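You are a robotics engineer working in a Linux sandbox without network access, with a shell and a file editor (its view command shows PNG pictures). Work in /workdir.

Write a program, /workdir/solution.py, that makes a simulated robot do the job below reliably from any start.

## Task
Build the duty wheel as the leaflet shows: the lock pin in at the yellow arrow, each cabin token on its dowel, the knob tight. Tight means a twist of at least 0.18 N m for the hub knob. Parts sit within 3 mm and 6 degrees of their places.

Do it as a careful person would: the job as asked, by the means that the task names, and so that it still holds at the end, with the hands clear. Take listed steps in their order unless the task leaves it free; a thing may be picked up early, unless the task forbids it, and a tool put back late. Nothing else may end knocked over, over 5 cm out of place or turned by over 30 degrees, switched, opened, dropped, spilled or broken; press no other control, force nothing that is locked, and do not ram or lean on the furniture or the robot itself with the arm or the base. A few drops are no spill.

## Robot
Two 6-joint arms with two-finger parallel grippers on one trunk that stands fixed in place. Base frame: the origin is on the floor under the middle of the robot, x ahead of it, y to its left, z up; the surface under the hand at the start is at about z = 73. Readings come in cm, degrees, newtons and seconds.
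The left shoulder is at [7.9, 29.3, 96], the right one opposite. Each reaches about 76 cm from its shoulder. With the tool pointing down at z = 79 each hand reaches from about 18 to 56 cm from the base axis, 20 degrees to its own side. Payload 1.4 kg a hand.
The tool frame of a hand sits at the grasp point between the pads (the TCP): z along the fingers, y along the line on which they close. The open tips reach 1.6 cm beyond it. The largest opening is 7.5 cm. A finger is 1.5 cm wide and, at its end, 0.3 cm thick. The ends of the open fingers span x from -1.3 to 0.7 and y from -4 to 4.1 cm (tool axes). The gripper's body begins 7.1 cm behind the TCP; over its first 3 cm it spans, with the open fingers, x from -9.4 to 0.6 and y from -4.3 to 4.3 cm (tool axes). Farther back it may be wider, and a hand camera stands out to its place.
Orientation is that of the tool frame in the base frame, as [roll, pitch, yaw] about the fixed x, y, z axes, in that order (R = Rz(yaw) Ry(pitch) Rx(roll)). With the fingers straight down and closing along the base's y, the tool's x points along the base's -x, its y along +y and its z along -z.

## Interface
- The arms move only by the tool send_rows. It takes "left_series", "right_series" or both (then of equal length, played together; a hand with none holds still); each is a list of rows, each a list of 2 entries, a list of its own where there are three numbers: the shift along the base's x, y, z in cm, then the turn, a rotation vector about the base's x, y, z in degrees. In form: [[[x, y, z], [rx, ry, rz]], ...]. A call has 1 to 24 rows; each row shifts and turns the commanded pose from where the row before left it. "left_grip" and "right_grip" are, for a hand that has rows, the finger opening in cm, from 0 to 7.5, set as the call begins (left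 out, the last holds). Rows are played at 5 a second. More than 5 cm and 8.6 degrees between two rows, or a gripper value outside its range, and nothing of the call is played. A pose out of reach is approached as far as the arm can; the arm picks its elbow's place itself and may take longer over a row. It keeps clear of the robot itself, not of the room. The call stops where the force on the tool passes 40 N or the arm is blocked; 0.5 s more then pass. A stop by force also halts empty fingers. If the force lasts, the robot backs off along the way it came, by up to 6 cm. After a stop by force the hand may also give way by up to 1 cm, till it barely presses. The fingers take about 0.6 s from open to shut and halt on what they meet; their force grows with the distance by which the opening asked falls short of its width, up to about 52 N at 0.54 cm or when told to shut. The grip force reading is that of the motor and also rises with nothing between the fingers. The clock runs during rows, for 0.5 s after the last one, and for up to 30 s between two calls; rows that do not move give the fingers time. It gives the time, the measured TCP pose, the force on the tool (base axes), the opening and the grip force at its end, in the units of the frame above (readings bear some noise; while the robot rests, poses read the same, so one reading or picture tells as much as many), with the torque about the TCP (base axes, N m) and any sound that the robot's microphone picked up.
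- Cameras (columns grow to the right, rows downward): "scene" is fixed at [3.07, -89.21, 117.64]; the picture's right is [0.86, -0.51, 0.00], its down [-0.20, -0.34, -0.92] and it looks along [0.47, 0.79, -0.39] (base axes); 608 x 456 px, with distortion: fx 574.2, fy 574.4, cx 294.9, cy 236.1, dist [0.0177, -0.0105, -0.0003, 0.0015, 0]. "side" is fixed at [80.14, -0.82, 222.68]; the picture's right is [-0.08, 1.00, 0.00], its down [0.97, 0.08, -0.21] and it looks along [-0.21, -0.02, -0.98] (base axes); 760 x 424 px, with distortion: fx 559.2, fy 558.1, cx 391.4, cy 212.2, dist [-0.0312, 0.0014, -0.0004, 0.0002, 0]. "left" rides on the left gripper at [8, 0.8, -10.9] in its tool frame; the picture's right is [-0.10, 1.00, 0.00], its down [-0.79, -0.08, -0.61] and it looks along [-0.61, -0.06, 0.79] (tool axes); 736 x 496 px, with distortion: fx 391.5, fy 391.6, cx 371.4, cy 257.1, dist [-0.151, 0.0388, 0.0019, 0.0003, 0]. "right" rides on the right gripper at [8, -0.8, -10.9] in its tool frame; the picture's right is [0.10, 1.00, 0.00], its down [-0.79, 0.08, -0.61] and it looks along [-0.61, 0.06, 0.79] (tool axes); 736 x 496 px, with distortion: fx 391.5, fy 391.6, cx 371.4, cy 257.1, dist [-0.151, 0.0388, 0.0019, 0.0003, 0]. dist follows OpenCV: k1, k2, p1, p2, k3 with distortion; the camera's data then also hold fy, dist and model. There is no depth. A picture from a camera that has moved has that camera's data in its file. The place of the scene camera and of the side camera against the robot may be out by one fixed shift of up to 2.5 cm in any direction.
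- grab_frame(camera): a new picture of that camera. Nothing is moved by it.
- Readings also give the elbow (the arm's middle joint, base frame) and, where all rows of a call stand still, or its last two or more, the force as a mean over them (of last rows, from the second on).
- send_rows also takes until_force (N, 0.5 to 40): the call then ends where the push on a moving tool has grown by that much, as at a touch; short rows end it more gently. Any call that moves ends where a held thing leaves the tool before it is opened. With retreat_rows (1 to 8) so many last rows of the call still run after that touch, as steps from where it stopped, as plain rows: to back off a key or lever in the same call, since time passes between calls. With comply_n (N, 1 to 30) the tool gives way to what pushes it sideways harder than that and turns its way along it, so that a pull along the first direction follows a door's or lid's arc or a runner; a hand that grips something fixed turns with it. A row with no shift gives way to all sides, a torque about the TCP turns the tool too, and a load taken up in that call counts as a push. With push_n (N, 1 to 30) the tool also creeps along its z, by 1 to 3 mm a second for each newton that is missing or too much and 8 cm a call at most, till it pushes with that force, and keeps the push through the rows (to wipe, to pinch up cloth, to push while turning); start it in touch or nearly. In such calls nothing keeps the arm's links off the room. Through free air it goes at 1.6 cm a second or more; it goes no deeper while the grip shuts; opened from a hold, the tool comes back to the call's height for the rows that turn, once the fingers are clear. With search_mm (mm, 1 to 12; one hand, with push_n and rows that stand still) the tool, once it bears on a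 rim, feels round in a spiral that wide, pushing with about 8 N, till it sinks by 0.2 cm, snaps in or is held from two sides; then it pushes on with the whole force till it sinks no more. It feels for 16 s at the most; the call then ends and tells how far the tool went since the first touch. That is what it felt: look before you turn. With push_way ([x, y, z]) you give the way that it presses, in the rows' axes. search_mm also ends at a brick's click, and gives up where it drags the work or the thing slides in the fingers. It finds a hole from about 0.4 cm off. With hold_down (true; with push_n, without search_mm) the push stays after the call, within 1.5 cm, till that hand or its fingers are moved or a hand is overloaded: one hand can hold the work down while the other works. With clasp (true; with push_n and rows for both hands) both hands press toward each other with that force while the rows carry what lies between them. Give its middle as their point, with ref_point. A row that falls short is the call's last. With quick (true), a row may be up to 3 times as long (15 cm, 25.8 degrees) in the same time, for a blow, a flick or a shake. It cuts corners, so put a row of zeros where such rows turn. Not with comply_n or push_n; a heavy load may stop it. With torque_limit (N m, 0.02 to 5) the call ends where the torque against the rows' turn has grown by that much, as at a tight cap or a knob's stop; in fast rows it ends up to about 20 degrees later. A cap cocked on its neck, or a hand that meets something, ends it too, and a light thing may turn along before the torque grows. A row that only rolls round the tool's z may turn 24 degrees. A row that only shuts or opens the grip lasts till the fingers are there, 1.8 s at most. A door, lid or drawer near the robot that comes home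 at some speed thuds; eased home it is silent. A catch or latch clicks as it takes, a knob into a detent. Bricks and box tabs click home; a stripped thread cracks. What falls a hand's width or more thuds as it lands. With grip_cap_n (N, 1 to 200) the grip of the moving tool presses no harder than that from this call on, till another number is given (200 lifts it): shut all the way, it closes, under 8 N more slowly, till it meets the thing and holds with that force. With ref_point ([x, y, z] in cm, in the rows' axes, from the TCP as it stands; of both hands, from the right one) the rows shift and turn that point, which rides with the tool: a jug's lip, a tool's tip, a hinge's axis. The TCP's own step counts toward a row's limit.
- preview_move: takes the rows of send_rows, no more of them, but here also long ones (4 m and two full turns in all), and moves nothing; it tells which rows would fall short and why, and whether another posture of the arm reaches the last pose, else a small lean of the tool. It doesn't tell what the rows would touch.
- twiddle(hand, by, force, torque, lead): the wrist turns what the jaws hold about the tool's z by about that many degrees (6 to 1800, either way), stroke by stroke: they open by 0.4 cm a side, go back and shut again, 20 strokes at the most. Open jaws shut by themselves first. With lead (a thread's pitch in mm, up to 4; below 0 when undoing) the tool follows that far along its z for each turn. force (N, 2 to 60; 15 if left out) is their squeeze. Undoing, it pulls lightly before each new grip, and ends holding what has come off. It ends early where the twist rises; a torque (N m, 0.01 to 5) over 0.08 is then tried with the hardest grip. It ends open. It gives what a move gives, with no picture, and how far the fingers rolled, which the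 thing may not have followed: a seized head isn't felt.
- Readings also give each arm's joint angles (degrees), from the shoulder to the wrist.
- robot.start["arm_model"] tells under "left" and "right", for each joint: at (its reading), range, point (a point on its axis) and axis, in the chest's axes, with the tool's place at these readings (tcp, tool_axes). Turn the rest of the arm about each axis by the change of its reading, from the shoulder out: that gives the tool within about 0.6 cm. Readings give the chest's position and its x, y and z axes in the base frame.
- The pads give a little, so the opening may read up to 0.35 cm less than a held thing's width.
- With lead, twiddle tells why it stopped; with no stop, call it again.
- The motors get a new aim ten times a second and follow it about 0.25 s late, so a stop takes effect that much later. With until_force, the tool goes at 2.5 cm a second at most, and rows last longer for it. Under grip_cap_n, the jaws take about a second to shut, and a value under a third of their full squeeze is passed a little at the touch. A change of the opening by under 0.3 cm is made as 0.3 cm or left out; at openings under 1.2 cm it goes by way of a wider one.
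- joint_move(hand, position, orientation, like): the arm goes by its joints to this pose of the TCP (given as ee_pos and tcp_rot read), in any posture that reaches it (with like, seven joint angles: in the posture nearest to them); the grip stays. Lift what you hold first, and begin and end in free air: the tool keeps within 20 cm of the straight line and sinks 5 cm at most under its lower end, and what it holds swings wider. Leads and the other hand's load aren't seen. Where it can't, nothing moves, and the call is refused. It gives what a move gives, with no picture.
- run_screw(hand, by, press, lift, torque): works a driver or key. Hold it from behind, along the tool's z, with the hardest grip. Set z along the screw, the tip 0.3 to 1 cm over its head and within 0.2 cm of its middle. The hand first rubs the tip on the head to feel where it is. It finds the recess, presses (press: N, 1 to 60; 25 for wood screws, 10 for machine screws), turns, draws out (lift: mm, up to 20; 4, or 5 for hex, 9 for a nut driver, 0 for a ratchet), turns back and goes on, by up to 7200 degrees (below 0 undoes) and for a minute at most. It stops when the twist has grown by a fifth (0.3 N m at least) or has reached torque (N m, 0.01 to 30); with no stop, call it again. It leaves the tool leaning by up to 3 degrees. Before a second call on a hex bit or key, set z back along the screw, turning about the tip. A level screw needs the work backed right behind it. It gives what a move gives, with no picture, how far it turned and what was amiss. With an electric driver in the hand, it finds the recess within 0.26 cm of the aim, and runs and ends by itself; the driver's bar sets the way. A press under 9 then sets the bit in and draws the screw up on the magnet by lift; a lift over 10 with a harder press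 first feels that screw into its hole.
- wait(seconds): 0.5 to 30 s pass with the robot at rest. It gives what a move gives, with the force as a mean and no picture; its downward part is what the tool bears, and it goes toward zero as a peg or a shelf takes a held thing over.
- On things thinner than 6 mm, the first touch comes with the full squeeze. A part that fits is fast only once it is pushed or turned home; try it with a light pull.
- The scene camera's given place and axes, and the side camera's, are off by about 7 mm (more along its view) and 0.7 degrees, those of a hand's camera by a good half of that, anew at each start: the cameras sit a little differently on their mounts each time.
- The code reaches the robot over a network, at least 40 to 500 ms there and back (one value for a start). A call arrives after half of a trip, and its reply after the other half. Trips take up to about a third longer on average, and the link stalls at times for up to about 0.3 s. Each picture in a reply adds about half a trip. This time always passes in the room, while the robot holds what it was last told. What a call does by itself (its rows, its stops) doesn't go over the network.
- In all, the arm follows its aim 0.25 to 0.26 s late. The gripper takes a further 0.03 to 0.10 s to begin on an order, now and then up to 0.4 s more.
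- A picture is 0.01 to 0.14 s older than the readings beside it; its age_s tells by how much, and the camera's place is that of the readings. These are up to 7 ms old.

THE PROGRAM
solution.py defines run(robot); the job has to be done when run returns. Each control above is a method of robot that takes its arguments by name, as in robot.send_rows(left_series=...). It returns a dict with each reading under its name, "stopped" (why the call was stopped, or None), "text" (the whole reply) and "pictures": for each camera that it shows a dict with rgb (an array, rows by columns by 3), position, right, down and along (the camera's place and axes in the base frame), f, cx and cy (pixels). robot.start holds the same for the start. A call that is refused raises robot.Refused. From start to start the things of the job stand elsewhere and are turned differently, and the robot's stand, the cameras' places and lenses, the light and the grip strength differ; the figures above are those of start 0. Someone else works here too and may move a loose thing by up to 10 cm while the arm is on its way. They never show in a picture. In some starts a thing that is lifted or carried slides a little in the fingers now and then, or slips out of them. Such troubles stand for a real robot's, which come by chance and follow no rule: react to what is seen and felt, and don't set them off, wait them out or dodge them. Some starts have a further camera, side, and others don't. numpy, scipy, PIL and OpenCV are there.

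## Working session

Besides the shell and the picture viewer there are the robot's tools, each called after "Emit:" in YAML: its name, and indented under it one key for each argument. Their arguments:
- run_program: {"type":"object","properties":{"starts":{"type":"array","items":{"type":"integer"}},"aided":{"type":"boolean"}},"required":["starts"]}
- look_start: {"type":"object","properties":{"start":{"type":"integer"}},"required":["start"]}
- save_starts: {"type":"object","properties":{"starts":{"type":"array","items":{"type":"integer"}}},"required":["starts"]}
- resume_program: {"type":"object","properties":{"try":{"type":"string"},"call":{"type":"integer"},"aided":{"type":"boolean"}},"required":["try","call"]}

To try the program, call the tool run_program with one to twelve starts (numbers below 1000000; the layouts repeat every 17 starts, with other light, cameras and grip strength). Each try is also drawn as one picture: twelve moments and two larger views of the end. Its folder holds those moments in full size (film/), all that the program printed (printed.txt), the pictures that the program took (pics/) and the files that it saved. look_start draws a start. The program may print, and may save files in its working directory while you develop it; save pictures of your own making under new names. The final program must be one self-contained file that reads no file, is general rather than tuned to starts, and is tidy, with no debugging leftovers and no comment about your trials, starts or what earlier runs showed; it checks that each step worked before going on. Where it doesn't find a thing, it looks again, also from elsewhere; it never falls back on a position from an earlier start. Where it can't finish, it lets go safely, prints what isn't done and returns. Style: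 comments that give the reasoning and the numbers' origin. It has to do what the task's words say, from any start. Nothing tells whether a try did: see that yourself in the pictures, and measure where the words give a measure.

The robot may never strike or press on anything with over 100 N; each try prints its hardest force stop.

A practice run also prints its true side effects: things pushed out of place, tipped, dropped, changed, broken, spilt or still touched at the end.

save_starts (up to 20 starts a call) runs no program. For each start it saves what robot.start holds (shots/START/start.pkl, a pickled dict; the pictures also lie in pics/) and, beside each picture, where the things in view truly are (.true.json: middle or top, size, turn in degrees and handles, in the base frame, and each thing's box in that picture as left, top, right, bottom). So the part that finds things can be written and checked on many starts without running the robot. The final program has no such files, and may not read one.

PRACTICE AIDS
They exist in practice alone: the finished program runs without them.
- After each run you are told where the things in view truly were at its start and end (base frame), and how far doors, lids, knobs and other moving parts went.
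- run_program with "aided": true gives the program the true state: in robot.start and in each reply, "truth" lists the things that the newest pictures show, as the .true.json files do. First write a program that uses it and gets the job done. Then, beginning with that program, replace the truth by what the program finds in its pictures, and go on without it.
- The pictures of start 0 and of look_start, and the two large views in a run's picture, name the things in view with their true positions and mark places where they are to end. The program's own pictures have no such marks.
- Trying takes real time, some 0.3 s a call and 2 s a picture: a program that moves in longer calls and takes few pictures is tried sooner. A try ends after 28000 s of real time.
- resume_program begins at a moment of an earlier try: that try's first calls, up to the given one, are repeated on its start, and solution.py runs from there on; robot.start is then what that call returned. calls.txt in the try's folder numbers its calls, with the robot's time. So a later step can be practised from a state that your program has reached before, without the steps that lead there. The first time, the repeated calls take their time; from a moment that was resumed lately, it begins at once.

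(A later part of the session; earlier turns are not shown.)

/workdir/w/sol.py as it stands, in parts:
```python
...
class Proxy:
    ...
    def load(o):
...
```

```bash
cd /workdir; cat src/50_calibrate.py src/60_plan.py src/70_job.py src/80_work.py
```

```text
# -------------------------------------------------------------- calibration

PARK = {"left": np.array([10.0, 0, 100, 70, 0, 0]), "right": np.array([-15.0, 0, 100, 70, 0, 0])}
# Views of the board that spread over reach, height and wrist angle: distance, yaw, pitch.
BOARD_VIEWS = [(36, 0, 10), (31, 50, 0), (26, 0, -5), (31, -50, 0), (26, -20, 28), (36, 15, 35)]


def bearing(side, place):
    return heading(np.asarray(place)[:2] - SHOULDER[side][:2])


def viewpoint(hand, target, distance, yaw=0.0, pitch=0.0):
    """Joints that show a target in the picture's upper half, clear of the fingers.

    yaw counts from the target's bearing.  Both angles give way until the pose is in reach.
    """
    sight = hand.lens_place + distance * (rot_y(-18) @ UP)
    choices = sorted(itertools.product(range(0, 61, 10), range(-30, 51, 5)), key=lambda c: c[0] + 1.5 * abs(c[1]))
    for less, more in choices:
        axes = tool_axes(bearing(hand.side, target) + np.sign(yaw) * max(abs(yaw) - less, 0), pitch + more)
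        q = hand.joints_for(sight, np.asarray(target, float), axes)
        # The fingertips stay 4 cm above the stud, and the camera in front of the robot's deck.
        if q is not None and pitch + more < 52:
            tool = Pose(*forward(hand.side, q))
            if tool.at(TIP)[2] > 83.5 and tool.at(hand.lens_place)[0] > 19:
                return q
    return None


def calibrate(hands, sightings):
    """Find each joint's offset, each camera's turn on its mount and the board's pose.

    A sighting is a hand, its readings and the board's pose in its tool frame.  The board is
    level and of known height, and all sightings of both hands have to agree on where it is.
    """
    hand, read, seen = sightings[0]
    first = Pose(*forward(hand.side, read + hand.offsets)) * seen

    def board_of(x):
        return Pose([*(first.place[:2] + x[:2]), BOARD_TOP], rot_z(first.yaw + x[2]))

    def misses(x):
        board, rows = board_of(x), []
        for hand, read, seen in sightings:
            own = x[3:].reshape(-1, 9)[hands.index(hand)]
            place, axes = forward(hand.side, read + own[:6])
            true_axes = board.axes @ seen.axes.T
            rows.append(np.r_[board.place - true_axes @ seen.place - place,
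                              turn_of(true_axes @ (axes @ turn(own[6:])).T)])
        # A sighting is good to 1 mm and 0.2 degrees; joints are out by up to 3 degrees, cameras by 0.5.
        return np.r_[(rows / np.array([0.1] * 3 + [0.2] * 3)).ravel(),
                     (x[3:].reshape(-1, 9) / ([3.0] * 6 + [0.5] * 3)).ravel()]

    x = least_squares(misses, np.zeros(3 + 9 * len(hands))).x
    solved = least_squares(misses, x, loss="soft_l1")
    for hand, own in zip(hands, solved.x[3:].reshape(-1, 9)):
        hand.offsets = own[:6]
        hand.lens_place, hand.lens_axes = turn(own[6:]) @ hand.lens_place, turn(own[6:]) @ hand.lens_axes
    return board_of(solved.x), solved.fun[:6 * len(sightings)].reshape(-1, 6)


def fixed_view(picture):
    """The view of a camera that stands in the room; good to some centimetres only."""
    u, _, vt = np.linalg.svd(np.c_[picture["right"], picture["down"], picture["along"]])
    view = View(picture, np.array(picture["position"], float), u @ vt)
    view.rgb *= table_gain(view)
    return view


# ----------------------------------------------------------------- planning

class Solid:
    """An upright prism over a convex outline: something that the hand has to keep clear of."""

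    def __init__(self, corners, top, bottom=-np.inf, taper=0.0):
        hull = cv2.convexHull(np.float32(corners)[:, :2].copy())[:, 0].astype(float)
        sides = np.roll(hull, -1, 0) - hull
        self.normals = sides[:, ::-1] * [1, -1] / np.linalg.norm(sides, axis=1, keepdims=True)
        self.distances = (self.normals * hull).sum(1)
        self.top, self.bottom, self.taper = top, bottom, taper

    def gap(self, points):
        beside = (points[:, :2] @ self.normals.T - self.distances).max(1) + self.taper * (points[:, 2] - TABLE)
        return float(np.maximum(beside, np.maximum(points[:, 2] - self.top, self.bottom - points[:, 2])).min())


def round_solid(pose, profile):
    return Solid(pose.at(lathe(profile, count=12)), pose.place[2] + profile[-1][1])


DECK = Solid([[-20, -50], [13.5, -50], [13.5, 50], [-20, 50]], 93, 83)  # the slab that the arms stand on


def hand_points(opening):
    """Points on fingers, gripper body and camera, in tool axes."""
    points = []
    for z in (1.7, 1.0, 0.3, -0.4, -1.1, -2.2, -3.6, -5.0, -6.5):
        thick = np.interp(-z, [-1.7, 1.04, 3.59, 4.8], [0.3, 0.8, 1.8, 2.6])
        back = np.interp(-z, [-1.7, -1.45, 2.15, 6.5], [-0.2, -0.9, -4.1, -8])
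        for x, y in ((0.5, 0), (0.5, thick), (0.25 + back / 2, 0), (0.25 + back / 2, thick), (back, 0), (back, 0.4)):
            points += [(x, s * (y + opening / 2), z) for s in (1, -1)]
    points += itertools.product((-9.4, -4.4, 0.6), (-5, -2.5, 0, 2.5, 5), (-7.1, -12))
    points += itertools.product((2, 4, 6.4, 8, 9.6), (-2.2, 0, 2.2), (-9.4, -12.4))
    return np.array(points, float)


class Grasp:
    """How a part stands in a hand that is pitched forward, and so has to be pitched to set it down."""

    # Width between the pads, opening to pass over it, and the fingertips' height over the part's foot.
    # The tips go as low as a thin part needs; on the pin they stay above the top of its holder.
    SIZES = {**{name: (4.2, 5.8, 0.3) for name in TOKENS},
             "spacer": (5.0, 6.6, 0.15), "collar": (2.8, 4.4, 0.15), "knob": (3.4, 5.0, 0.45),
             "disc": (3.2, 5.0, 1.15), "pin": (1.8, 3.4, 3.8)}

    def __init__(self, hand, name, pitch):
        self.hand, self.name, self.pitch = hand, name, pitch
        self.width, self.opening, height = self.SIZES[name]
        up = tool_axes(0, pitch).T @ UP
        # The part's axis crosses the middle of the pad's end; the more the hand is pitched, the
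        # nearer that has to be to the corner which then hangs lowest.
        through = TIP + [-0.2 + 0.012 * pitch, 0, 0]
        self.foot = through - up * ((through - FINGER[3]) @ up + height)

    def stance(self, place, yaw, solids, opening, rise):
        """Cost of holding the part at this place with the hand at this yaw; infinite if it cannot."""
        axes = tool_axes(yaw, self.pitch)
        low, high = (self.hand.joints_for(self.foot, place + lift * UP, axes) for lift in (0, rise))
        if low is None or high is None:
            return np.inf
        points = (hand_points(opening) - self.foot) @ axes.T + place
        room = min(solid.gap(points) for solid in solids)
        if room < 0.05:
            return np.inf
        near_limit = np.maximum(8 - np.minimum(low - Q_LOW, Q_HIGH - low), 0).sum()
        return (wrap(yaw - bearing(self.hand.side, place)) / 70) ** 2 + 3 * max(1 - room, 0) ** 2 + 0.04 * near_limit

    def best_stance(self, place, solids, opening, rise):
        yaws = bearing(self.hand.side, place) + np.arange(-100, 101, 10)
        return min((self.stance(place, yaw, solids, opening, rise), yaw) for yaw in yaws)


# Beyond 47 degrees the camera would touch the table.
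PITCHES = (0, 5, 10, 15, 20, 25, 30, 35, 40, 44, 47)


# ------------------------------------------------------------------ the job

ORDER = ["spacer", "disc", "pin", *TOKENS, "collar", "knob"]
# Over the board's top: where each part's foot ends, and the top of the peg or hole that takes it.
SEAT = {**{name: 1.7 for name in TOKENS}, "spacer": 0.0, "disc": 0.9, "pin": -0.9, "collar": 3.3, "knob": 4.1}
ENTRY = {**{name: 2.58 for name in TOKENS}, "spacer": 5.25, "disc": 5.25, "pin": 1.7, "collar": 5.25, "knob": 5.25}
TRAVEL = 82.5  # height of a carried part's foot: 3 cm over the stud
SWEEP = {"left": [(26, 12), (26, 40), (52, 44), (72, 32), (58, 18)], "right": [(70, -15), (62, -40), (34, -38)]}


class Table:
    """What is known of the things on the table, and the looking that keeps it up to date."""

    def __init__(self, robot):
        self.robot = robot
        self.hands = [Hand(robot, "left"), Hand(robot, "right")]
        self.board = None
        self.disc = Pose([0, 0, SEAT["disc"]])  # in the board's frame, once it is on the stud
        self.loose, self.built = {}, []
        self.leaflet = None
        self.bare = np.zeros(GRID.shape[:2], bool)

    # ---- the first look round

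    def survey(self):
        rough = find_board(fixed_view(self.robot.grab_frame(camera="scene")["pictures"]["scene"]))
        middle = rough.place if rough else np.array([50, 0, BOARD_TOP])  # else look straight ahead
        shots, sightings = [], []
        self.hands[1].glide(PARK["right"])
        for hand in self.hands:
            places = [(middle, *angles) for angles in BOARD_VIEWS] + [([*at, TABLE], 40) for at in SWEEP[hand.side]]
            own = []
            for q in (viewpoint(hand, *place) for place in places):
                if q is not None:
                    hand.glide(q)
                    own.append(hand.look())
            hand.glide(PARK[hand.side])
            hand.find_lens([view.picture for view in own])
            hand.gain = hand.gain * np.median([table_gain(view) for view in own], axis=0)
            board = None
            for view in own:
                shots.append((hand, view.picture, view.read))
                view = hand.view_of(view.picture, view.read)
                seen = fit_board(view, board) if board else search_board(view)
                if seen and seen.share > 0.8 and seen.count > 200:
                    board = seen
                    sightings.append((hand, view.read, view.tool.inverse() * seen))
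            if sum(entry[0] is hand for entry in sightings) < 3:
                raise Trouble(f"the {hand.side} camera did not find the board")
        self.board, misses = calibrate(self.hands, sightings)
        trace("calibration", len(misses), (misses * ([0.1] * 3 + [0.2] * 3)).std(0), self.board.place, self.board.yaw)
        views = [hand.view_of(picture, read + hand.offsets) for hand, picture, read in shots]
        for name in ORDER:
            self.note_best(name, views)
        self.map_table(views)

    def note_best(self, name, views):
        """Believe the clearest and nearest sight of a part; on 120 views false ones scored 0.6 at most."""
        found = [(pose.score - 0.002 * norm(pose.place - view.place), pose) for view in views
                 for pose in self.spot(view, name)]
        if found:
            self.loose[name] = max(found, key=lambda entry: entry[0])[1]
        return bool(found)

    def spot(self, view, name):
        found = [spot_disc(view)] if name == "disc" else spot_parts(view, name)
        return [pose for pose in found if pose and pose.score > 0.72]

    def map_table(self, views):
        """Where the table is bare, and where the leaflet stands: the largest white patch beside the board."""
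        count, paper, table = np.zeros((3, *GRID.shape[:2]))
        for view in views:
            white, seen = view.plan(view.mask("paper"), TABLE)
            count += seen
            paper += seen * white
            table += seen * view.plan(view.mask("table"), TABLE)[0]
        self.bare = table > 0.5 * count + 0.1
        white = (paper > 0.4 * count + 0.1) & (table < 0.2 * count)
        white &= np.linalg.norm(GRID[..., :2] - self.board.place[:2], axis=-1) < 45
        if "disc" in self.loose:
            white &= np.linalg.norm(GRID[..., :2] - self.loose["disc"].place[:2], axis=-1) > 12
        _, labels, stats, _ = cv2.connectedComponentsWithStats(
            cv2.morphologyEx(np.uint8(white), cv2.MORPH_OPEN, np.ones((3, 3))))
        if len(stats) > 1:
            cells = GRID[labels == 1 + stats[1:, cv2.CC_STAT_AREA].argmax()]
            self.leaflet = Solid(cells, TABLE + 27, taper=0.3)  # it leans back

    # ---- the wheel as it grows

    def seat(self, name):
        """Where a part's foot belongs, in the board's frame."""
        middle = self.disc.at(dowel_of(name)) if name in TOKENS else self.disc.at(LOCK) if name == "pin" else (0, 0)
        return np.array([middle[0], middle[1], SEAT[name]])

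    def solids(self, but=None):
        corners = self.board.at([[x, y, 0] for x in (-15, 15) for y in (-15, 15)])
        solids = [DECK, Solid(corners, BOARD_TOP - 0.3)] + [self.leaflet] * (self.leaflet is not None)
        if but not in ("spacer", "disc", "collar", "knob"):
            solids.append(round_solid(self.board, STUD))
        poses = {**self.loose, **{name: self.board * Pose(self.seat(name)) for name in self.built}}
        for name, pose in poses.items():
            if name == "disc":
                solids += [round_solid(pose, HUB)] * (but not in ("disc", "collar"))
                solids += [round_solid(pose, [(10, 0.5)])] * (but != "disc")
            elif name != but:
                solids.append(round_solid(pose, PROFILE[name]))
        return solids

    def wheel_marks(self, view, pose):
        """Marks of board and disc as one body, less those that the parts on it hide."""
        hidden = self.hidden_by_parts(view, pose)
        if "disc" not in self.built:
            return [marks.without(view, pose, hidden) for marks in board_marks(view, pose)]
        under = np.maximum(hidden, grown(silhouette(view, pose * self.disc, PROFILE["disc"]), 3))
        return ([marks.without(view, pose, under) for marks in board_marks(view, pose)]
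                + [marks.moved(self.disc).without(view, pose, hidden) for marks in disc_marks(view, pose * self.disc)])

    def hidden_by_parts(self, view, pose, but=None):
        hidden = np.zeros_like(view.hidden)
        for name in self.built:
            if name != but and name != "disc" and (name != "spacer" or "disc" not in self.built):
                paint(view, hidden, pose.at(self.seat(name) + lathe(PROFILE[name], count=16)))
        return grown(hidden, 3)

    def locate(self, view, covered=None):
        """Fit the wheel to a view; the board is loose and may have been shifted."""
        pose = fit(view, self.board, lambda pose: self.wheel_marks(view, pose),
                   [0.6, 0.6, 0.25, 0.4, 0.4, 1.5], (14, 9, 6, 4, 2.5, 2), covered)
        keep("wheel", view, pose)
        if pose.share < 0.6 or pose.count < 30:
            raise Trouble("the board is not where it was")
        self.board = Pose([*pose.place[:2], BOARD_TOP], rot_z(pose.yaw))
        return pose

    # ---- getting about

    def park(self, hand):
        if np.abs(hand.q - PARK[hand.side]).max() > 8:
            self.travel(hand, PARK[hand.side])

    def travel(self, hand, q, opening=None, load=None, but=None):
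        """Glide to q, by way of poses drawn up toward the parked one if the straight way is not clear."""
        points = hand_points(max(hand.opening, opening or 0))
        if load is not None:
            points = np.vstack([points, load])
        solids = self.solids(but) + [Solid([[0, -99], [99, -99], [99, 99], [0, 99]], TABLE + 2.2)]

        def room(path):
            return min(solid.gap(Pose(*forward(hand.side, q)).at(points)) for q in path for solid in solids)

        def drawn_up(q, share):
            return q + share * (PARK[hand.side] - q) * [0, 1, 1, 1, 1, 0]

        wanted, paths = min(2.0, room([hand.q, q]) - 0.3), []
        for share in (0, 0.12, 0.25, 0.5, 1):
            stops = [hand.q, drawn_up(hand.q, share), drawn_up(q, share), q] if share else [hand.q, q]
            path = [step for a, b in zip(stops, stops[1:]) for step in joint_path(hand.side, a, b)]
            paths.append((room(path), path))
            if paths[-1][0] > wanted:
                break
        hand.follow(max(paths, key=lambda entry: entry[0])[1], opening)

    def give_way_to(self, hand):
        self.park(self.hands[1 - self.hands.index(hand)])


class Job(Table):
    """Picking parts up and putting them on the wheel."""

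    def plan(self, name):
        """The cheapest hand and pitch that serve both where the part lies and where it belongs."""
        solids, start, end = self.solids(name), self.loose[name].place, self.board.at(self.seat(name))
        rise = ENTRY[name] - SEAT[name] + 2
        options = []
        for hand, pitch in itertools.product(self.hands, PITCHES):
            grasp = Grasp(hand, name, pitch)
            take, take_yaw = grasp.best_stance(start, solids, grasp.opening, 2)
            if take < np.inf:
                put, put_yaw = grasp.best_stance(end, solids, grasp.width + 1, rise)
                options.append((take + put + pitch / 25, grasp, take_yaw, put_yaw))
        return min(options, key=lambda option: option[0], default=(np.inf,))

    def above(self, grasp, point, place, axes, rise):
        """Joints for a pose so high over a place, drawn back toward the shoulder as far as reach demands."""
        back = rot_z(bearing(grasp.hand.side, place)) @ [-1, 0, 0]
        for distance in np.arange(0, 8, 0.5):
            q = grasp.hand.joints_for(point, place + rise * UP + distance * back, axes)
            if q is not None:
                return q
        raise Trouble(f"there is no room to move over the {grasp.name}")

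    def sight(self, view, name, leeway=1.0):
        """A loose part where it was last seen, or near there."""
        guess = self.loose[name]
        if name == "disc":
            pose = fit_disc(view, guess, (leeway, leeway, 0.2, 0.4, 0.4, 4))
            pose.score = pose.share
        else:
            pose = fit_part(view, guess, name, leeway, (20, 12, 7, 4, 2.5, 2))
        keep(f"{name} {pose.score:.2f}", view, pose)
        if pose.score < 0.6:
            raise Trouble(f"the {name} is not where it was")
        return pose

    def pick(self, grasp, yaw):
        hand, name = grasp.hand, grasp.name
        axes = tool_axes(yaw, grasp.pitch)
        self.give_way_to(hand)
        self.travel(hand, self.above(grasp, grasp.foot, self.loose[name].place, axes, 6), grasp.opening)
        part = self.loose[name] = self.sight(hand.look(), name)
        trace("far", part.place, part.score, part.spread[:3])
        hand.slide(grasp.foot, part.place + 0.7 * UP, axes)
        part = self.sight(hand.look(), name, 0.4)
        trace("near", part.place, part.score, part.spread[:3], "miss", part.place - hand.pose.at(grasp.foot))
        ok = hand.settle(grasp.foot, part.place, axes, 0.12, 0.08)
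        trace("settled", ok, part.place - hand.pose.at(grasp.foot), turn_of(axes @ hand.pose.axes.T))
        hand.grip(0, 5, grip_cap_n=35)
        trace("grip", hand.opening, hand.reply[hand.side + "_grasp_force"], part.place - hand.pose.at(grasp.foot))
        if not -0.45 < hand.opening - grasp.width < 0.2:
            raise Trouble(f"the fingers missed the {name}")
        grasp.held = hand.pose.inverse() * part
        grasp.held.place[1] = 0
        self.feel_held(grasp, hand.look())
        del self.loose[name]
        hand.follow(joint_path(hand.side, hand.q, self.above(grasp, grasp.foot, part.place, axes, 5)))

    def feel_held(self, grasp, view, leeway=0.15):
        """Measure how the part sits in the fingers; returns its pose in this view."""
        guess, name = view.tool * grasp.held, grasp.name
        if name == "disc":
            pose = fit_disc(view, guess, [leeway * 2] * 3 + [2, 2, 3])
            pose.score = pose.share
        else:
            pose = fit(view, guess, lambda pose: part_marks(view, pose, name), [leeway] * 3 + [1.5] * 3, (10, 6, 4, 2.5, 2))
            pose.score = pose.share
        keep(f"held {pose.share:.2f} {pose.count}", view, pose)
        grasp.held = view.tool.inverse() * pose
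        trace("held", grasp.held.place - grasp.foot, "up", turn_of(turn_onto(tool_axes(0, grasp.pitch).T @ UP, grasp.held.axes[:, 2])), pose.share, pose.count, pose.spread)
        return pose

    def line_up(self, grasp, height):
        """Bring the held part upright over its seat, with its foot at this height over the board."""
        hand, name = grasp.hand, grasp.name
        for _ in range(5):
            view = hand.look()
            part = self.feel_held(grasp, view)
            wheel = self.locate(view, grown(silhouette(view, part, PROFILE[name]), 4))
            goal = wheel.at([*self.seat(name)[:2], height])
            axes = turn_onto(part.axes[:, 2], wheel.axes[:, 2]) @ view.tool.axes
            miss = goal - part.place
            trace("line", miss, "lean", angle_between(part.axes[:, 2], wheel.axes[:, 2]), "wheel", wheel.place, wheel.lean, wheel.share, wheel.count, wheel.spread[:3])
            if norm(miss[:2]) < 0.05 and abs(miss[2]) < 0.15:
                break
            if norm(miss) > 1:
                hand.slide(grasp.held.place, goal + 0.2 * UP, axes)
            n = Proxy.calls
            ok = hand.settle(grasp.held.place, goal, axes, 0.035, 0.12)
            trace("settle", ok, Proxy.calls - n, goal - hand.pose.at(grasp.held.place), turn_of(axes @ hand.pose.axes.T))
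        return wheel
```

```bash
cd /workdir; cat w/harness.py w/e2.py w/build.sh w/mock.py; ls w runs
```

```text
# ======== development harness
import pickle, os, sys, time, traceback
np.set_printoptions(precision=2, suppress=True, linewidth=200)
class Proxy:
    calls=0; t=0; log=None; pics=0
    def __init__(s,robot): Proxy.robot=robot; s.start=robot.start; s.Refused=robot.Refused
    def __getattr__(s,n):
        if n.startswith('__'): raise AttributeError(n)
        f=getattr(Proxy.robot,n)
        def call(**k):
            r=f(**k); Proxy.calls+=1; Proxy.t=r.get('t',Proxy.t)
            if n=='grab_frame': Proxy.pics+=1
            if r.get('truth'): TRUTH.update({t['name']:t for t in r['truth']})
            return r
        return call
    def __reduce__(s): return (_proxy,())
TRUTH={}
def _proxy(): return Proxy.me
def trace(*a):
    if Proxy.log is None: Proxy.log=open('trace.txt','w')
    f=lambda x: f'{x:.2f}' if isinstance(x,(float,np.floating)) else str(x)
    print(f'[{Proxy.calls} {Proxy.t:.0f}s]',*map(f,a),file=Proxy.log,flush=True)
def keep(tag,v,*poses):
    if Proxy.log is None: return
    os.makedirs('dbg',exist_ok=True)
    if not hasattr(v,'dbg'):
        v.dbg=np.ascontiguousarray(np.uint8(v.rgb.clip(0,255))[:,:,::-1]); v.tag=f'{Proxy.calls:04d}'
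        cs,_=cv2.findContours(np.uint8(v.hidden>.5),cv2.RETR_LIST,cv2.CHAIN_APPROX_NONE); cv2.drawContours(v.dbg,cs,-1,(0,200,200),1)
        pickle.dump(dict(pic=v.picture,place=v.place,axes=v.axes,tool=(v.tool.place,v.tool.axes),hidden=np.packbits(v.hidden>.5),gain=v.gain),open(f'dbg/{v.tag}.pkl','wb')) if SAVE_RAW else None
    for q in poses:
        if q is None or not hasattr(q,'rows'): continue
        for r,m in zip(q.rows,q.miss):
            x,y=np.int32(r[3:5]+.5); cv2.rectangle(v.dbg,(int(x),int(y)),(int(x)+1,int(y)),(0,255,0) if r[7] and abs(m)<1.2 else (0,0,255) if r[7] else (255,0,0),-1)
    v.txt=getattr(v,'txt',0)+1; cv2.putText(v.dbg,f'{v.tag} {tag}',(5,495-14*v.txt),0,.45,(255,255,255))
    cv2.imwrite(f'dbg/{v.tag}.jpg',v.dbg,[cv2.IMWRITE_JPEG_QUALITY,93])
SAVE_RAW=True
def checkpoint(job,tag):
    for h in job.hands: h.reply={k:v for k,v in h.reply.items() if k not in('pictures','truth')}
    def dump(o):
        if isinstance(o,Pose): return ('P',o.place,o.axes)
        if isinstance(o,(Hand,Solid,Grasp)): return ('O',type(o).__name__,{k:dump(v) for k,v in o.__dict__.items() if k!='robot' and k!='hand'})
        if isinstance(o,dict): return {k:dump(v) for k,v in o.items()}
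        if isinstance(o,list): return [dump(v) for v in o]
        return o
    pickle.dump((Proxy.calls,dump({k:v for k,v in job.__dict__.items() if k!='robot'})),open(f'state_{tag}.pkl','wb')); trace('CHECKPOINT',tag)
def restore(cls,robot,path):
    def load(o):
        if isinstance(o,tuple) and len(o)==3 and isinstance(o[0],str) and o[0]=='P': return Pose(o[1],o[2])
        if isinstance(o,tuple) and len(o)==3 and isinstance(o[0],str) and o[0]=='O':
            x=object.__new__(globals()[o[1]]); x.__dict__.update(load(o[2]))
            if o[1]=='Hand': x.robot=robot
            return x
        if isinstance(o,dict): return {k:load(v) for k,v in o.items()}
        if isinstance(o,list): return [load(v) for v in o]
        return o
    Proxy.calls,d=pickle.load(open(path,'rb')); job=cls(robot) if robot is not None and False else object.__new__(cls)
    job.__dict__.update(load(d)); job.robot=robot
    return job
def guarded(f):
    def run(robot):
        robot=Proxy.me=Proxy(robot)
        try: f(robot)
        except Exception as e:
            trace('CRASH',traceback.format_exc()); print('CRASH',e)
    return run


@guarded
def run(robot):
    job=Job(robot); job.survey(); checkpoint(job,'survey')
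    trace({n:p.place for n,p in job.loose.items()})
    name='spacer'
    cost,g,y0,y1=job.plan(name); h=g.hand; trace('plan',cost,h.side,g.pitch,y0,y1)
    job.pick(g,y0)
    seat=job.board.at(job.seat(name))
    job.travel(h,job.above(g,g.held.place,seat,tool_axes(y1,g.pitch),ENTRY[name]+2.5),load=g.held.at(lathe(PROFILE[name],count=8)))
    W=job.line_up(g,ENTRY[name]+.35); checkpoint(job,'hover')
    def where(tag):
        r=h.reply; trace(tag,W.local(h.pose.at(g.held.place))@W.axes.T,turn_of(turn_onto(UP,h.pose.axes@g.held.axes[:,2])),'F',r[h.side+'_ft_force'],h.opening)
    where('start'); axes=h.pose.axes
    for z in (4.8,4.0,2.5,1,0):
        h.slide(g.held.place,W.at([0,0,z]),axes,step=.4,learn=False); where(f'to {z}')
        v=h.look(); p=job.feel_held(g,v); w=job.locate(v,grown(silhouette(v,p,PROFILE[name]),4)); trace('   seen',w.local(p.place)@w.axes.T)
        if W.local(h.pose.at(g.held.place))[2]>z+.6: break
    h.grip(6.4); h.slide(g.foot,h.pose.at(g.foot)+8*UP); keep('end',h.look())
#!/bin/bash
# usage: build.sh [dev file]  -> solution.py (with harness) ; always writes w/sol.py
cd /workdir
cat src/[0-9]*.py w/harness.py > w/sol.py
if [ -n "$1" ]; then cat w/sol.py "$@" > solution.py; fi
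python -m py_compile w/sol.py solution.py
"""Crude stand-in for the robot, only for catching logic errors offline."""
import sys,os,runpy,pickle,json,glob,time
import numpy as np, cv2
sys.path.insert(0,'/workdir/w')
import sol as S
from sol import Pose,forward,inverse,turn,turn_of,rot_z,lathe,PROFILE,TOKENS,UP,Rotation,norm,wrap
NAMES={'duty board':'board','spacer ring':'spacer','brass collar':'collar','dowel disc':'disc','lock pin':'pin','hub knob':'knob','pin holder':'holder',**{f'{c} cabin token':c for c in TOKENS}}
RGB=dict(blue=(35,55,100),yellow=(170,130,15),red=(130,28,18),green=(35,90,38),purple=(75,40,85),orange=(170,75,12),spacer=(38,30,22),knob=(36,30,24),collar=(90,52,8),pin=(140,32,24))
class Refused(Exception): pass
class Mock:
    Refused=Refused
    def __init__(s,n,trouble=0):
        s.rng=np.random.default_rng(n); s.st=pickle.load(open(f'/workdir/shots/{n%17}/start.pkl','rb')); s.P={}; s.t=0; s.trouble=trouble; s.events=[]
        for f in glob.glob(f'/workdir/shots/{n%17}/pics/*.true.json'):
            for t in json.load(open(f))['things']: s.P[NAMES[t['name']]]=Pose([*t['centre'][:2],t['foot_top_z'][0]],rot_z(t['yaw']))
        s.P['board'].place[2]=74.2; s.first={k:Pose(v.place,v.axes) for k,v in s.P.items()}; s.A={}; s.turns=0
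        class R: start=s.st
        for h in('left','right'):
            q=S.Hand(R,h).read; s.A[h]=dict(q=q,cmd=forward(h,q),off=s.rng.normal(0,1,6),w=7.5,held=None,lens=S.lens_mount(h)[0]+s.rng.normal(0,.3,3))
        s.start={**s.reply(),'pictures':{c:s.picture(c) for c in('scene','left','right')}}
    def tool(s,h,q=None): return Pose(*forward(h,(s.A[h]['q'] if q is None else q)+s.A[h]['off']))
    def reply(s):
        r=dict(stopped=None,text='',t=s.t)
        for h,a in s.A.items():
            q=a['q']; g=1 if h=='right' else -1; p,R=forward(h,q)
            r.update({h+'_ee_pos':p.round(2).tolist(),h+'_tcp_rot':Rotation.from_matrix(R).as_euler('xyz',degrees=True).round(1).tolist(),h+'_joint angles':np.round([g*q[0],q[1],0,q[2],q[3],90-g*q[4],-g*q[5]],1).tolist(),
                h+'_grip_width':round(a['w'],2),h+'_grasp_force':35. if a['held'] or a['w']<.1 else 0.,h+'_ft_force':[0,0,0],h+'_wrist_torque':[0,0,0],h+'_mean force':[0,0,0]})
        return r
    def on(s,n): return norm(s.P[n].place[:2]-s.P['board'].place[:2])<.3 and s.P[n].place[2]<79.4
    def support(s,n,p):
        B=s.P['board']; D=s.P['disc']; d=norm(p[:2]-B.place[:2]); top=74.2+.9*(n!='spacer' and s.on('spacer'))
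        if n in TOKENS or n=='pin':
            if norm(p[:2]-D.place[:2])<10:
                for peg in ([D.at(S.dowel_of(k)) for k in TOKENS] if n!='pin' else [D.at(S.LOCK)]):
                    e=norm(p[:2]-peg[:2]); inside=s.P[n].place[2]<D.place[2]+(1.6 if n!='pin' else .7)
                    if e<.14 or (inside and e<.9):
                        if n!='pin': return D.place[2]+.8,peg
                        return (73.3 if norm(p[:2]-B.at(S.LOCK)[:2])<.3 else 74.2),peg
                    if e<2.3 and n!='pin': return D.place[2]+1.68,None
                return D.place[2]+.8,None
        elif d<.16 or (s.P[n].place[2]<79.35 and d<.9):
            z=dict(spacer=74.2,disc=top,collar=77.5,knob=max(79.25-.15*s.turns/360,78.3))[n]; return z,B.place
        elif d<PROFILE[n][0][0]+.3: return 79.45,None
        return (74.2 if np.abs(B.local(p)[:2]).max()<15 else 73.),None
    def gap(s,h,q):
        a=s.A[h]; T=s.tool(h,q); g=T.at(S.FINGER[3]*[1,0,1])[2]-73
        if a['held']:
            n,H=a['held']; p=T.at(H.place); g=min(g,p[2]-s.support(n,p)[0])
        return g
    def step(s,h):
        a=s.A[h]; qc=inverse(h,*a['cmd'])
        if qc is None: s.events.append('out of reach'); return
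        e=qc-a['q']; d=np.where(e>0,S.FRICTION[1],S.FRICTION[-1])*s.rng.normal(1,.04,6)
        m=np.sign(e)*np.maximum(np.abs(e)-d,0); q=a['q']+m*np.where(np.abs(m)>1,.9,.6); g0=s.gap(h,a['q'])
        for _ in range(3):
            g=s.gap(h,q)
            if g>=min(g0,0)-1e-3 or g<-3: break
            J=S.jacobian(h,q+a['off'],S.TIP); q=q+np.linalg.solve(J+1e-6*np.eye(6),[0,0,min(g0,0)-g,0,0,0])
        a['q']=q
        if a['held']:
            n,H=a['held']; new=s.tool(h)*H
            if n=='knob' and s.on('knob'):
                dy=wrap(s.P[n].yaw-new.yaw)
                if s.turns+dy>2280 and dy>0: s.events.append('knob tight'); a['held']=(n,s.tool(h).inverse()*Pose(new.place,s.P[n].axes)); return
                s.turns+=dy
            s.P[n]=new
            if s.trouble and new.place[2]>77 and not s.on(n) and s.rng.random()<.002*s.trouble:
                if s.rng.random()<.4: s.events.append('drop '+n); s.drop(h); a['w']=0
                else: s.events.append('slip '+n); H.place+=s.rng.normal(0,.25,3)*[1,0,1]
    def drop(s,h):
        n,_=s.A[h]['held']; s.A[h]['held']=None; p=s.P[n].place.copy(); z,peg=s.support(n,p)
        if peg is not None: p[:2]=peg[:2]
        s.P[n]=Pose([*p[:2],z],rot_z(s.P[n].yaw))
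    def grip(s,h,w):
        a=s.A[h]; T=s.tool(h)
        if a['held']:
            if w>a['w']+.1: s.drop(h); a['w']=w
            return
        for n,P in s.P.items():
            if n in('board','holder'): continue
            W=S.Grasp.SIZES[n][0]; lo,hi={'disc':(.8,2.4),'pin':(2.6,5.5)}.get(n,(0,PROFILE[n][-1][1])); tip=T.at(S.TIP); c=T.local([*P.place[:2],tip[2]])
            if w<W<a['w']+.1 and abs(c[0])<1 and abs(c[2]-1.6)<1 and abs(c[1])<(a['w']-W)/2+.15 and lo-.1<tip[2]-P.place[2]<hi+.2:
                H=T.inverse()*P; H.place[1]-=c[1]; a['held']=(n,H); a['w']=W-.1; s.P[n]=T*H; return
        a['w']=w
    def send_rows(s,**k):
        for h in s.A:
            rows=k.get(h+'_series')
            if rows is None: continue
            if not 1<=len(rows)<=24 or any(norm(r[0])>5 or norm(r[1])>8.6 for r in rows): raise Refused('rows')
            if h+'_grip' in k: s.grip(h,k[h+'_grip'])
            a=s.A[h]
            for d,w in rows: a['cmd']=(a['cmd'][0]+d,turn(w)@a['cmd'][1]); s.step(h)
            s.step(h); s.step(h); s.step(h); n=len(rows)
        s.t+=n/5+.8
        return s.reply()
    def wait(s,seconds): s.t+=seconds; return s.reply()
    def grab_frame(s,camera): s.t+=.4; return dict(pictures={camera:s.picture(camera)},t=s.t)
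    def picture(s,c):
        pic=dict(s.st['pictures'][c]); h,w=pic['rgb'].shape[:2]
        if c=='scene': v=S.View(pic,np.array(pic['position']),np.c_[pic['right'],pic['down'],pic['along']])
        else: T=s.tool(c); v=S.View(pic,T.at(s.A[c]['lens']),T.axes@S.lens_mount(c)[1])
        im=np.zeros((h*2,w*2,3),np.uint8); im[:]=(125,100,65)
        def poly(X,col,hull=True,dense=1):
            X=np.array(X,float)
            if dense>1: X=np.vstack([np.linspace(a,b,dense,endpoint=False) for a,b in zip(X,np.roll(X,-1,0))])
            z=(X-v.place)@v.axes[:,2]; X=X[z>.8]
            if len(X)<3: return
            p=np.int32((v.project(X)*2+.5)*16)
            cv2.fillPoly(im,[cv2.convexHull(p) if hull else p],col,cv2.LINE_8,4)
        B=s.P['board']; F=s.first['board'].place; sq=np.array([[15,15,0],[-15,15,0],[-15,-15,0],[15,-15,0.]]); x=F[0]+21
        poly([[x,F[1]-21,73],[x,F[1]+21,73],[x+14,F[1]+21,99],[x+14,F[1]-21,99]],(190,185,175),False,20)
        for a,b in zip(sq,np.roll(sq,-1,0)): poly(B.at([a,b,b-[0,0,1.2],a-[0,0,1.2]]),(25,38,30),False,30)
        poly(B.at(sq),(45,65,52),False,30); poly(B.at([[0,10.42,0],[1.8,14.38,0],[-1.8,14.38,0]]),(190,145,25))
        for k in range(6):
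            Q=rot_z(60*k); poly(B.at(S.circle(.6,0,16,(Q@S.LOCK)[:2])[0]),(18,22,18))
            if k: poly(B.at(np.array([[.08,10.26,0],[.08,14.6,0],[-.08,14.6,0],[-.08,10.26,0]])@Q.T),(190,180,150))
        items=[]
        def add(X,col,extra=(),bias=0): items.append((norm(X.mean(0)-v.place)+bias,X,col,extra))
        D=s.P['disc']
        if s.on('spacer') and s.P['spacer'].place[2]<74.5: poly(s.P['spacer'].at(lathe(PROFILE['spacer'])),RGB['spacer'])
        top=max([0]+[s.P[n].place[2]+dz-74.2 for n,dz in(('spacer',.9),('disc',2.4),('collar',.8),('knob',2.2)) if s.on(n)])
        def disc():
            for a in range(0,360,5): poly(D.at([rot_z(a+d)@[10,0,z] for d in(0,5) for z in(0,.8)]),(95,85,68))
            poly(D.at(S.circle(10,.8,180)[0]),(205,180,140),False); poly(D.at(S.circle(1.04,.8,24,S.LOCK[:2])[0]),(160,40,30)); poly(D.at(S.circle(.6,.8,24,S.LOCK[:2])[0]),(50,45,35))
            for n in TOKENS: poly(D.at(lathe(S.DOWEL,S.dowel_of(n)[:2])),(160,115,70))
            add(D.at(lathe(S.HUB)),(170,120,72),[(D.at(S.circle(.54,2.4,20)[0]),(40,28,15))],1)
        if D.place[2]<78: disc()
        if top<5.2 and D.place[2]<78: add(B.at(lathe([(.45,top),(.4,5.25)])),(70,80,65),bias=-1)
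        for n,P in s.P.items():
            if n=='holder': add(P.at([[x,y,z] for x in(-3,3) for y in(-2.5,2.5) for z in(0,3.2)]),(62,32,16),bias=3)
            elif n in RGB and not(n=='spacer' and s.on(n) and P.place[2]<74.5):
                add(P.at(lathe(PROFILE[n])),RGB[n],[(P.at(S.circle(.54,PROFILE[n][-1][1],20)[0]),(20,16,10))] if n in('spacer','collar') else ())
                if n=='pin' and P.place[2]+2.5>(D.place[2]+.8 if norm(P.place[:2]-D.place[:2])<10 else 0): add(P.at(lathe([(.45,max(0,D.place[2]+.8-P.place[2]) if norm(P.place[:2]-D.place[:2])<10 else 0),(.45,2.6)])),(85,72,50),bias=3)
        if D.place[2]>=78:
            for _,X,col,ex in sorted(items,key=lambda i:-i[0]): poly(X,col)
            items.clear(); disc()
        for _,X,col,ex in sorted(items,key=lambda i:-i[0]):
            poly(X,col)
            for e in ex: poly(*e)
        if c!='scene':
            C=np.vstack([S.FINGER[::-1],[[.4,2.6,-4.8],[.4,2.7,-6.5],[.4,-.1,-6.5],[-8,0,-6.5]]])
            for g in(1,-1):
                for idx in([1,2,3,4],[0,1,4,5,8],[0,5,6,7,8,9]): poly(T.at((C+[0,s.A[c]['w']/2,0])*[1,g,1])[idx],(40,38,38))
            im[2*int(v.project(T.at([.4,0,-5.6]))[1]):]=(40,38,38)
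        pic['rgb']=np.uint8((cv2.resize(im,(w,h),interpolation=cv2.INTER_AREA)+s.rng.normal(0,1.5,(h,w,3))).clip(0,255)); return pic
    def report(s):
        B=s.P['board']; bad=[]
        for n in S.ORDER:
            want=np.r_[(S.dowel_of(n) if n in TOKENS else S.LOCK if n=='pin' else np.zeros(3))[:2],S.SEAT[n]]
            if norm(B.local(s.P[n].place)-want)>.3: bad.append(n)
        ev={e:s.events.count(e) for e in s.events}
        return f't={s.t:.0f} not placed: {bad} events {ev}'
if __name__=='__main__':
    tr=int(os.environ.get('TR',0))
    for n in map(int,sys.argv[1:]):
        os.makedirs(f'/tmp/mock/{n}',exist_ok=True); os.chdir(f'/tmp/mock/{n}'); os.system('rm -rf dbg'); m=Mock(n,tr); t=time.time()
        runpy.run_path('/workdir/solution.py')['run'](m); print(n,m.report(),f'real {time.time()-t:.0f}s',flush=True)
runs:
002_start0
003_start0
004_start0
005_start0
006_start0
007_start0
007_start3
008_start0
009_start1
009_start12
009_start2
009_start4
009_start7
009_start9
010_start2
010_start7
010_start9
011_start2
011_start7
011_start9
012_start2
012_start7
012_start9

w:
__pycache__
a.png
b.png
build.sh
c.png
cal.pkl
dev.py
e1.py
e2.py
fits.pkl
harness.py
kin0.py
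last.sh
mock.py
mont.py
off.py
px.pkl
sol.py
t1.py
t10.py
t11.py
t12.py
t13.py
t14.py
t15.py
t2.py
t3.py
t4.py
t5.py
t6.py
t7.py
t8.py
t9.py
vis.py
```

View /workdir/start0/pics/000_scene.png

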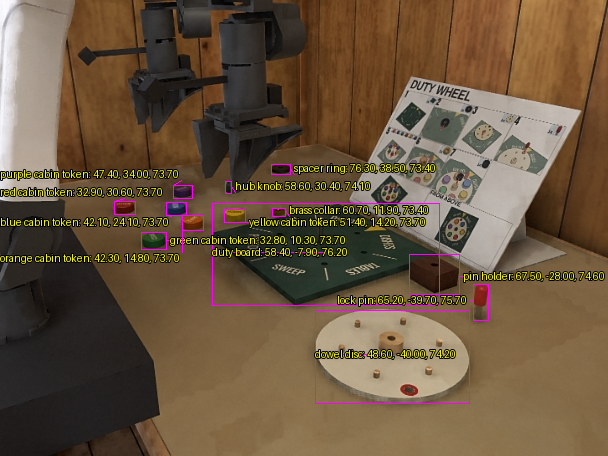

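```bash
cd /workdir; cat runs/012_start7/trace.txt | cut -c1-260; ls runs/012_start7; cat runs/012_start7/calls.txt | tail -30 | cut -c1-200
```

```text
[40 61s] calibration 13 [0.05 0.07 0.1  0.22 0.07 0.18] [47.25  4.72 74.2 ] -1.39
[40 61s] CHECKPOINT survey
[40 61s] {'spacer': array([61.34, 29.73, 72.81]), 'pin': array([ 56.38, -18.58,  72.42]), 'blue': array([38.91, 37.9 , 72.71]), 'yellow': array([47.2 , 25.68, 72.54]), 'red': array([37.78, 46.69, 72.66]), 'green': array([26.08, 23.25, 72.61]), 'purple': array(
[40 61s] plan 1.52 left 15 -0.28 -31.50
[42 67s] far [61.37 29.41 72.89] 0.90 [0.01 0.   0.02]
[44 70s] near [61.31 29.4  72.8 ] 0.96 [0.01 0.   0.01] miss [-0.68 -0.2  -1.24]
[50 77s] settled False [ 0.09 -0.1   0.06] [ 0.29 -0.11 -0.26]
[51 79s] grip 4.75 30.00 [ 0.16 -0.12  0.09]
[52 79s] held [-0.15  0.01 -0.11] up [-0.9  -0.23  0.24] 0.89 103 [0.02 0.   0.02 0.17 0.19 1.21]
[55 84s] held [-0.15  0.01 -0.1 ] up [-1.01 -0.2   0.27] 0.99 116 [0.02 0.01 0.02 0.16 0.19 1.21]
[55 84s] line [ 0.41 -0.13 -1.68] lean 1.05 wheel [47.23  4.56 74.28] 0.26 1.00 204 [0.01 0.01 0.01]
[61 92s] settle True 5 [-0.01  0.   -0.08] [ 0.01 -0.02 -0.24]
[62 92s] held [-0.14  0.01 -0.12] up [-0.95 -0.09  0.25] 0.97 113 [0.02 0.01 0.02 0.16 0.18 1.21]
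[62 92s] line [ 0.03  0.14 -0.19] lean 0.01 wheel [47.24  4.7  74.19] 0.10 0.97 195 [0.01 0.01 0.01]
[63 93s] settle True 1 [-0.03 -0.   -0.08] [-0.46  0.21  1.9 ]
[64 93s] held [-0.14  0.01 -0.11] up [-0.9  -0.18  0.24] 0.98 115 [0.02 0.01 0.02 0.17 0.19 1.22]
[64 93s] line [-0.03 -0.01 -0.06] lean 0.43 wheel [47.25  4.69 74.2 ] 0.11 0.99 193 [0.01 0.01 0.01]
[64 93s] CHECKPOINT hover
[64 93s] start [0.02 0.01 5.66] [ 0.33 -0.36  0.  ] F [1.4, -0.4, 0.7] 4.75
[65 96s] to 4.8 [-0.2   0.11  4.66] [ 0.53 -0.06  0.  ] F [-1.2, 0.1, 0.6] 4.75
[66 96s] held [-0.14  0.01 -0.12] up [-0.9  -0.08  0.24] 0.96 112 [0.01 0.01 0.02 0.16 0.18 1.21]
[66 96s]    seen [-0.15  0.11  4.76]
[67 97s] to 4.0 [-0.18  0.08  3.95] [ 0.54 -0.04  0.  ] F [0.1, 0.1, 1.0] 4.75
[68 97s] held [-0.12  0.02 -0.14] up [-0.89  0.05  0.24] 0.86 99 [0.02 0.01 0.02 0.19 0.2  1.25]
[68 97s]    seen [-0.16  0.12  4.07]
[69 100s] to 2.5 [-0.13  0.02  2.46] [ 0.52 -0.04  0.  ] F [0.9, 0.4, 1.0] 4.75
[70 100s] held [-0.13  0.02 -0.15] up [-1.09 -0.12  0.29] 0.80 93 [0.02 0.01 0.02 0.2  0.22 1.26]
[70 100s]    seen [-0.06  0.06  2.56]
[71 102s] to 1 [-0.13  0.05  0.95] [ 0.65 -0.23  0.  ] F [0.0, -0.1, 1.5] 4.75
[72 102s] held [-0.09  0.03 -0.21] up [-1.3   0.13  0.35] 0.59 68 [0.04 0.03 0.04 0.34 0.31 1.32]
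[72 102s]    seen [-0.1   0.11  1.06]
[73 105s] to 0 [-0.17  0.07  0.1 ] [1.05 0.01 0.  ] F [-2.3, 0.9, 3.4] 4.75
[74 105s] held [-0.12  0.02 -0.15] up [-0.93  0.01  0.25] 0.66 76 [0.02 0.02 0.03 0.34 0.35 1.27]
[74 105s]    seen [-0.06  0.07  0.12]
calls.txt
dbg
film
film.png
pics
printed.txt
solution.py
state_hover.pkl
state_survey.pkl
trace.txt
48 74.9 s send_rows
49 76.1 s send_rows
50 77.3 s send_rows
51 79.0 s send_rows
52 79.0 s grab_frame
53 80.9 s send_rows
54 83.9 s send_rows
55 84.0 s grab_frame
56 85.9 s send_rows
57 87.1 s send_rows
58 88.3 s send_rows
59 89.5 s send_rows
60 90.7 s send_rows
61 91.9 s send_rows
62 92.0 s grab_frame
63 93.3 s send_rows
64 93.4 s grab_frame
65 95.5 s send_rows
66 95.5 s grab_frame
67 97.4 s send_rows
68 97.5 s grab_frame
69 99.8 s send_rows
70 99.9 s grab_frame
71 102.2 s send_rows
72 102.5 s grab_frame
73 104.6 s send_rows
74 104.7 s grab_frame
75 106.2 s send_rows
76 108.8 s send_rows
77 108.9 s grab_frame
```

```bash
cd /workdir; python - <<'E'
import json,glob
for f in sorted(glob.glob('shots/0/pics/*.true.json'))[:2]:
    d=json.load(open(f)); print(f, [k for k in d if k!='things'])
    for t in d['things']: print({k:v for k,v in t.items() if k!='box'})
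E
```

```text
shots/0/pics/000_left.true.json ['time_s']
{'name': 'duty board', 'centre': [58.4, -7.9, 76.2], 'size': [30.0, 30.0, 6.4], 'yaw': -89.0, 'tilt': 0, 'foot_top_z': [73.0, 79.5]}
{'name': 'spacer ring', 'centre': [76.3, 38.5, 73.4], 'size': [5.0, 5.0, 0.9], 'yaw': 67.0, 'tilt': 0, 'foot_top_z': [73.0, 73.9]}
{'name': 'brass collar', 'centre': [60.7, 11.9, 73.4], 'size': [2.8, 2.8, 0.8], 'yaw': -41.0, 'tilt': 0, 'foot_top_z': [73.0, 73.8]}
{'name': 'dowel disc', 'centre': [48.6, -40.0, 74.2], 'size': [20.0, 20.0, 2.4], 'yaw': 155.0, 'tilt': 0, 'foot_top_z': [73.0, 75.4]}
{'name': 'lock pin', 'centre': [65.2, -39.7, 75.7], 'size': [1.8, 1.8, 5.5], 'yaw': -122.0, 'tilt': 0, 'foot_top_z': [73.0, 78.5]}
{'name': 'blue cabin token', 'centre': [42.1, 24.1, 73.7], 'size': [4.2, 4.2, 1.5], 'yaw': -107.0, 'tilt': 0, 'foot_top_z': [73.0, 74.5]}
{'name': 'yellow cabin token', 'centre': [51.4, 14.2, 73.7], 'size': [4.2, 4.2, 1.5], 'yaw': 142.0, 'tilt': 0, 'foot_top_z': [73.0, 74.5]}
{'name': 'red cabin token', 'centre': [32.9, 30.6, 73.7], 'size': [4.2, 4.2, 1.5], 'yaw': -29.0, 'tilt': 0, 'foot_top_z': [73.0, 74.5]}
{'name': 'green cabin token', 'centre': [32.8, 10.3, 73.7], 'size': [4.2, 4.2, 1.5], 'yaw': 84.0, 'tilt': 0, 'foot_top_z': [73.0, 74.5]}
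{'name': 'purple cabin token', 'centre': [47.4, 34.0, 73.7], 'size': [4.2, 4.2, 1.5], 'yaw': 19.0, 'tilt': 0, 'foot_top_z': [73.0, 74.5]}
{'name': 'orange cabin token', 'centre': [42.3, 14.8, 73.7], 'size': [4.2, 4.2, 1.5], 'yaw': -143.0, 'tilt': 0, 'foot_top_z': [73.0, 74.5]}
{'name': 'hub knob', 'centre': [58.6, 30.4, 74.1], 'size': [3.4, 3.4, 2.2], 'yaw': -72.0, 'tilt': 0, 'foot_top_z': [73.0, 75.2]}
{'name': 'pin holder', 'centre': [67.5, -28.0, 74.6], 'size': [6.0, 5.0, 3.2], 'yaw': -90.0, 'tilt': 0, 'foot_top_z': [73.0, 76.2]}
shots/0/pics/000_right.true.json ['time_s']
{'name': 'duty board', 'centre': [58.4, -7.9, 76.2], 'size': [30.0, 30.0, 6.4], 'yaw': -89.0, 'tilt': 0, 'foot_top_z': [73.0, 79.5]}
{'name': 'spacer ring', 'centre': [76.3, 38.5, 73.4], 'size': [5.0, 5.0, 0.9], 'yaw': 67.0, 'tilt': 0, 'foot_top_z': [73.0, 73.9]}
{'name': 'brass collar', 'centre': [60.7, 11.9, 73.4], 'size': [2.8, 2.8, 0.8], 'yaw': -41.0, 'tilt': 0, 'foot_top_z': [73.0, 73.8]}
{'name': 'dowel disc', 'centre': [48.6, -40.0, 74.2], 'size': [20.0, 20.0, 2.4], 'yaw': 155.0, 'tilt': 0, 'foot_top_z': [73.0, 75.4]}
{'name': 'lock pin', 'centre': [65.2, -39.7, 75.7], 'size': [1.8, 1.8, 5.5], 'yaw': -122.0, 'tilt': 0, 'foot_top_z': [73.0, 78.5]}
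{'name': 'blue cabin token', 'centre': [42.1, 24.1, 73.7], 'size': [4.2, 4.2, 1.5], 'yaw': -107.0, 'tilt': 0, 'foot_top_z': [73.0, 74.5]}
{'name': 'yellow cabin token', 'centre': [51.4, 14.2, 73.7], 'size': [4.2, 4.2, 1.5], 'yaw': 142.0, 'tilt': 0, 'foot_top_z': [73.0, 74.5]}
{'name': 'red cabin token', 'centre': [32.9, 30.6, 73.7], 'size': [4.2, 4.2, 1.5], 'yaw': -29.0, 'tilt': 0, 'foot_top_z': [73.0, 74.5]}
{'name': 'green cabin token', 'centre': [32.8, 10.3, 73.7], 'size': [4.2, 4.2, 1.5], 'yaw': 84.0, 'tilt': 0, 'foot_top_z': [73.0, 74.5]}
{'name': 'purple cabin token', 'centre': [47.4, 34.0, 73.7], 'size': [4.2, 4.2, 1.5], 'yaw': 19.0, 'tilt': 0, 'foot_top_z': [73.0, 74.5]}
{'name': 'orange cabin token', 'centre': [42.3, 14.8, 73.7], 'size': [4.2, 4.2, 1.5], 'yaw': -143.0, 'tilt': 0, 'foot_top_z': [73.0, 74.5]}
{'name': 'hub knob', 'centre': [58.6, 30.4, 74.1], 'size': [3.4, 3.4, 2.2], 'yaw': -72.0, 'tilt': 0, 'foot_top_z': [73.0, 75.2]}
{'name': 'pin holder', 'centre': [67.5, -28.0, 74.6], 'size': [6.0, 5.0, 3.2], 'yaw': -90.0, 'tilt': 0, 'foot_top_z': [73.0, 76.2]}
```

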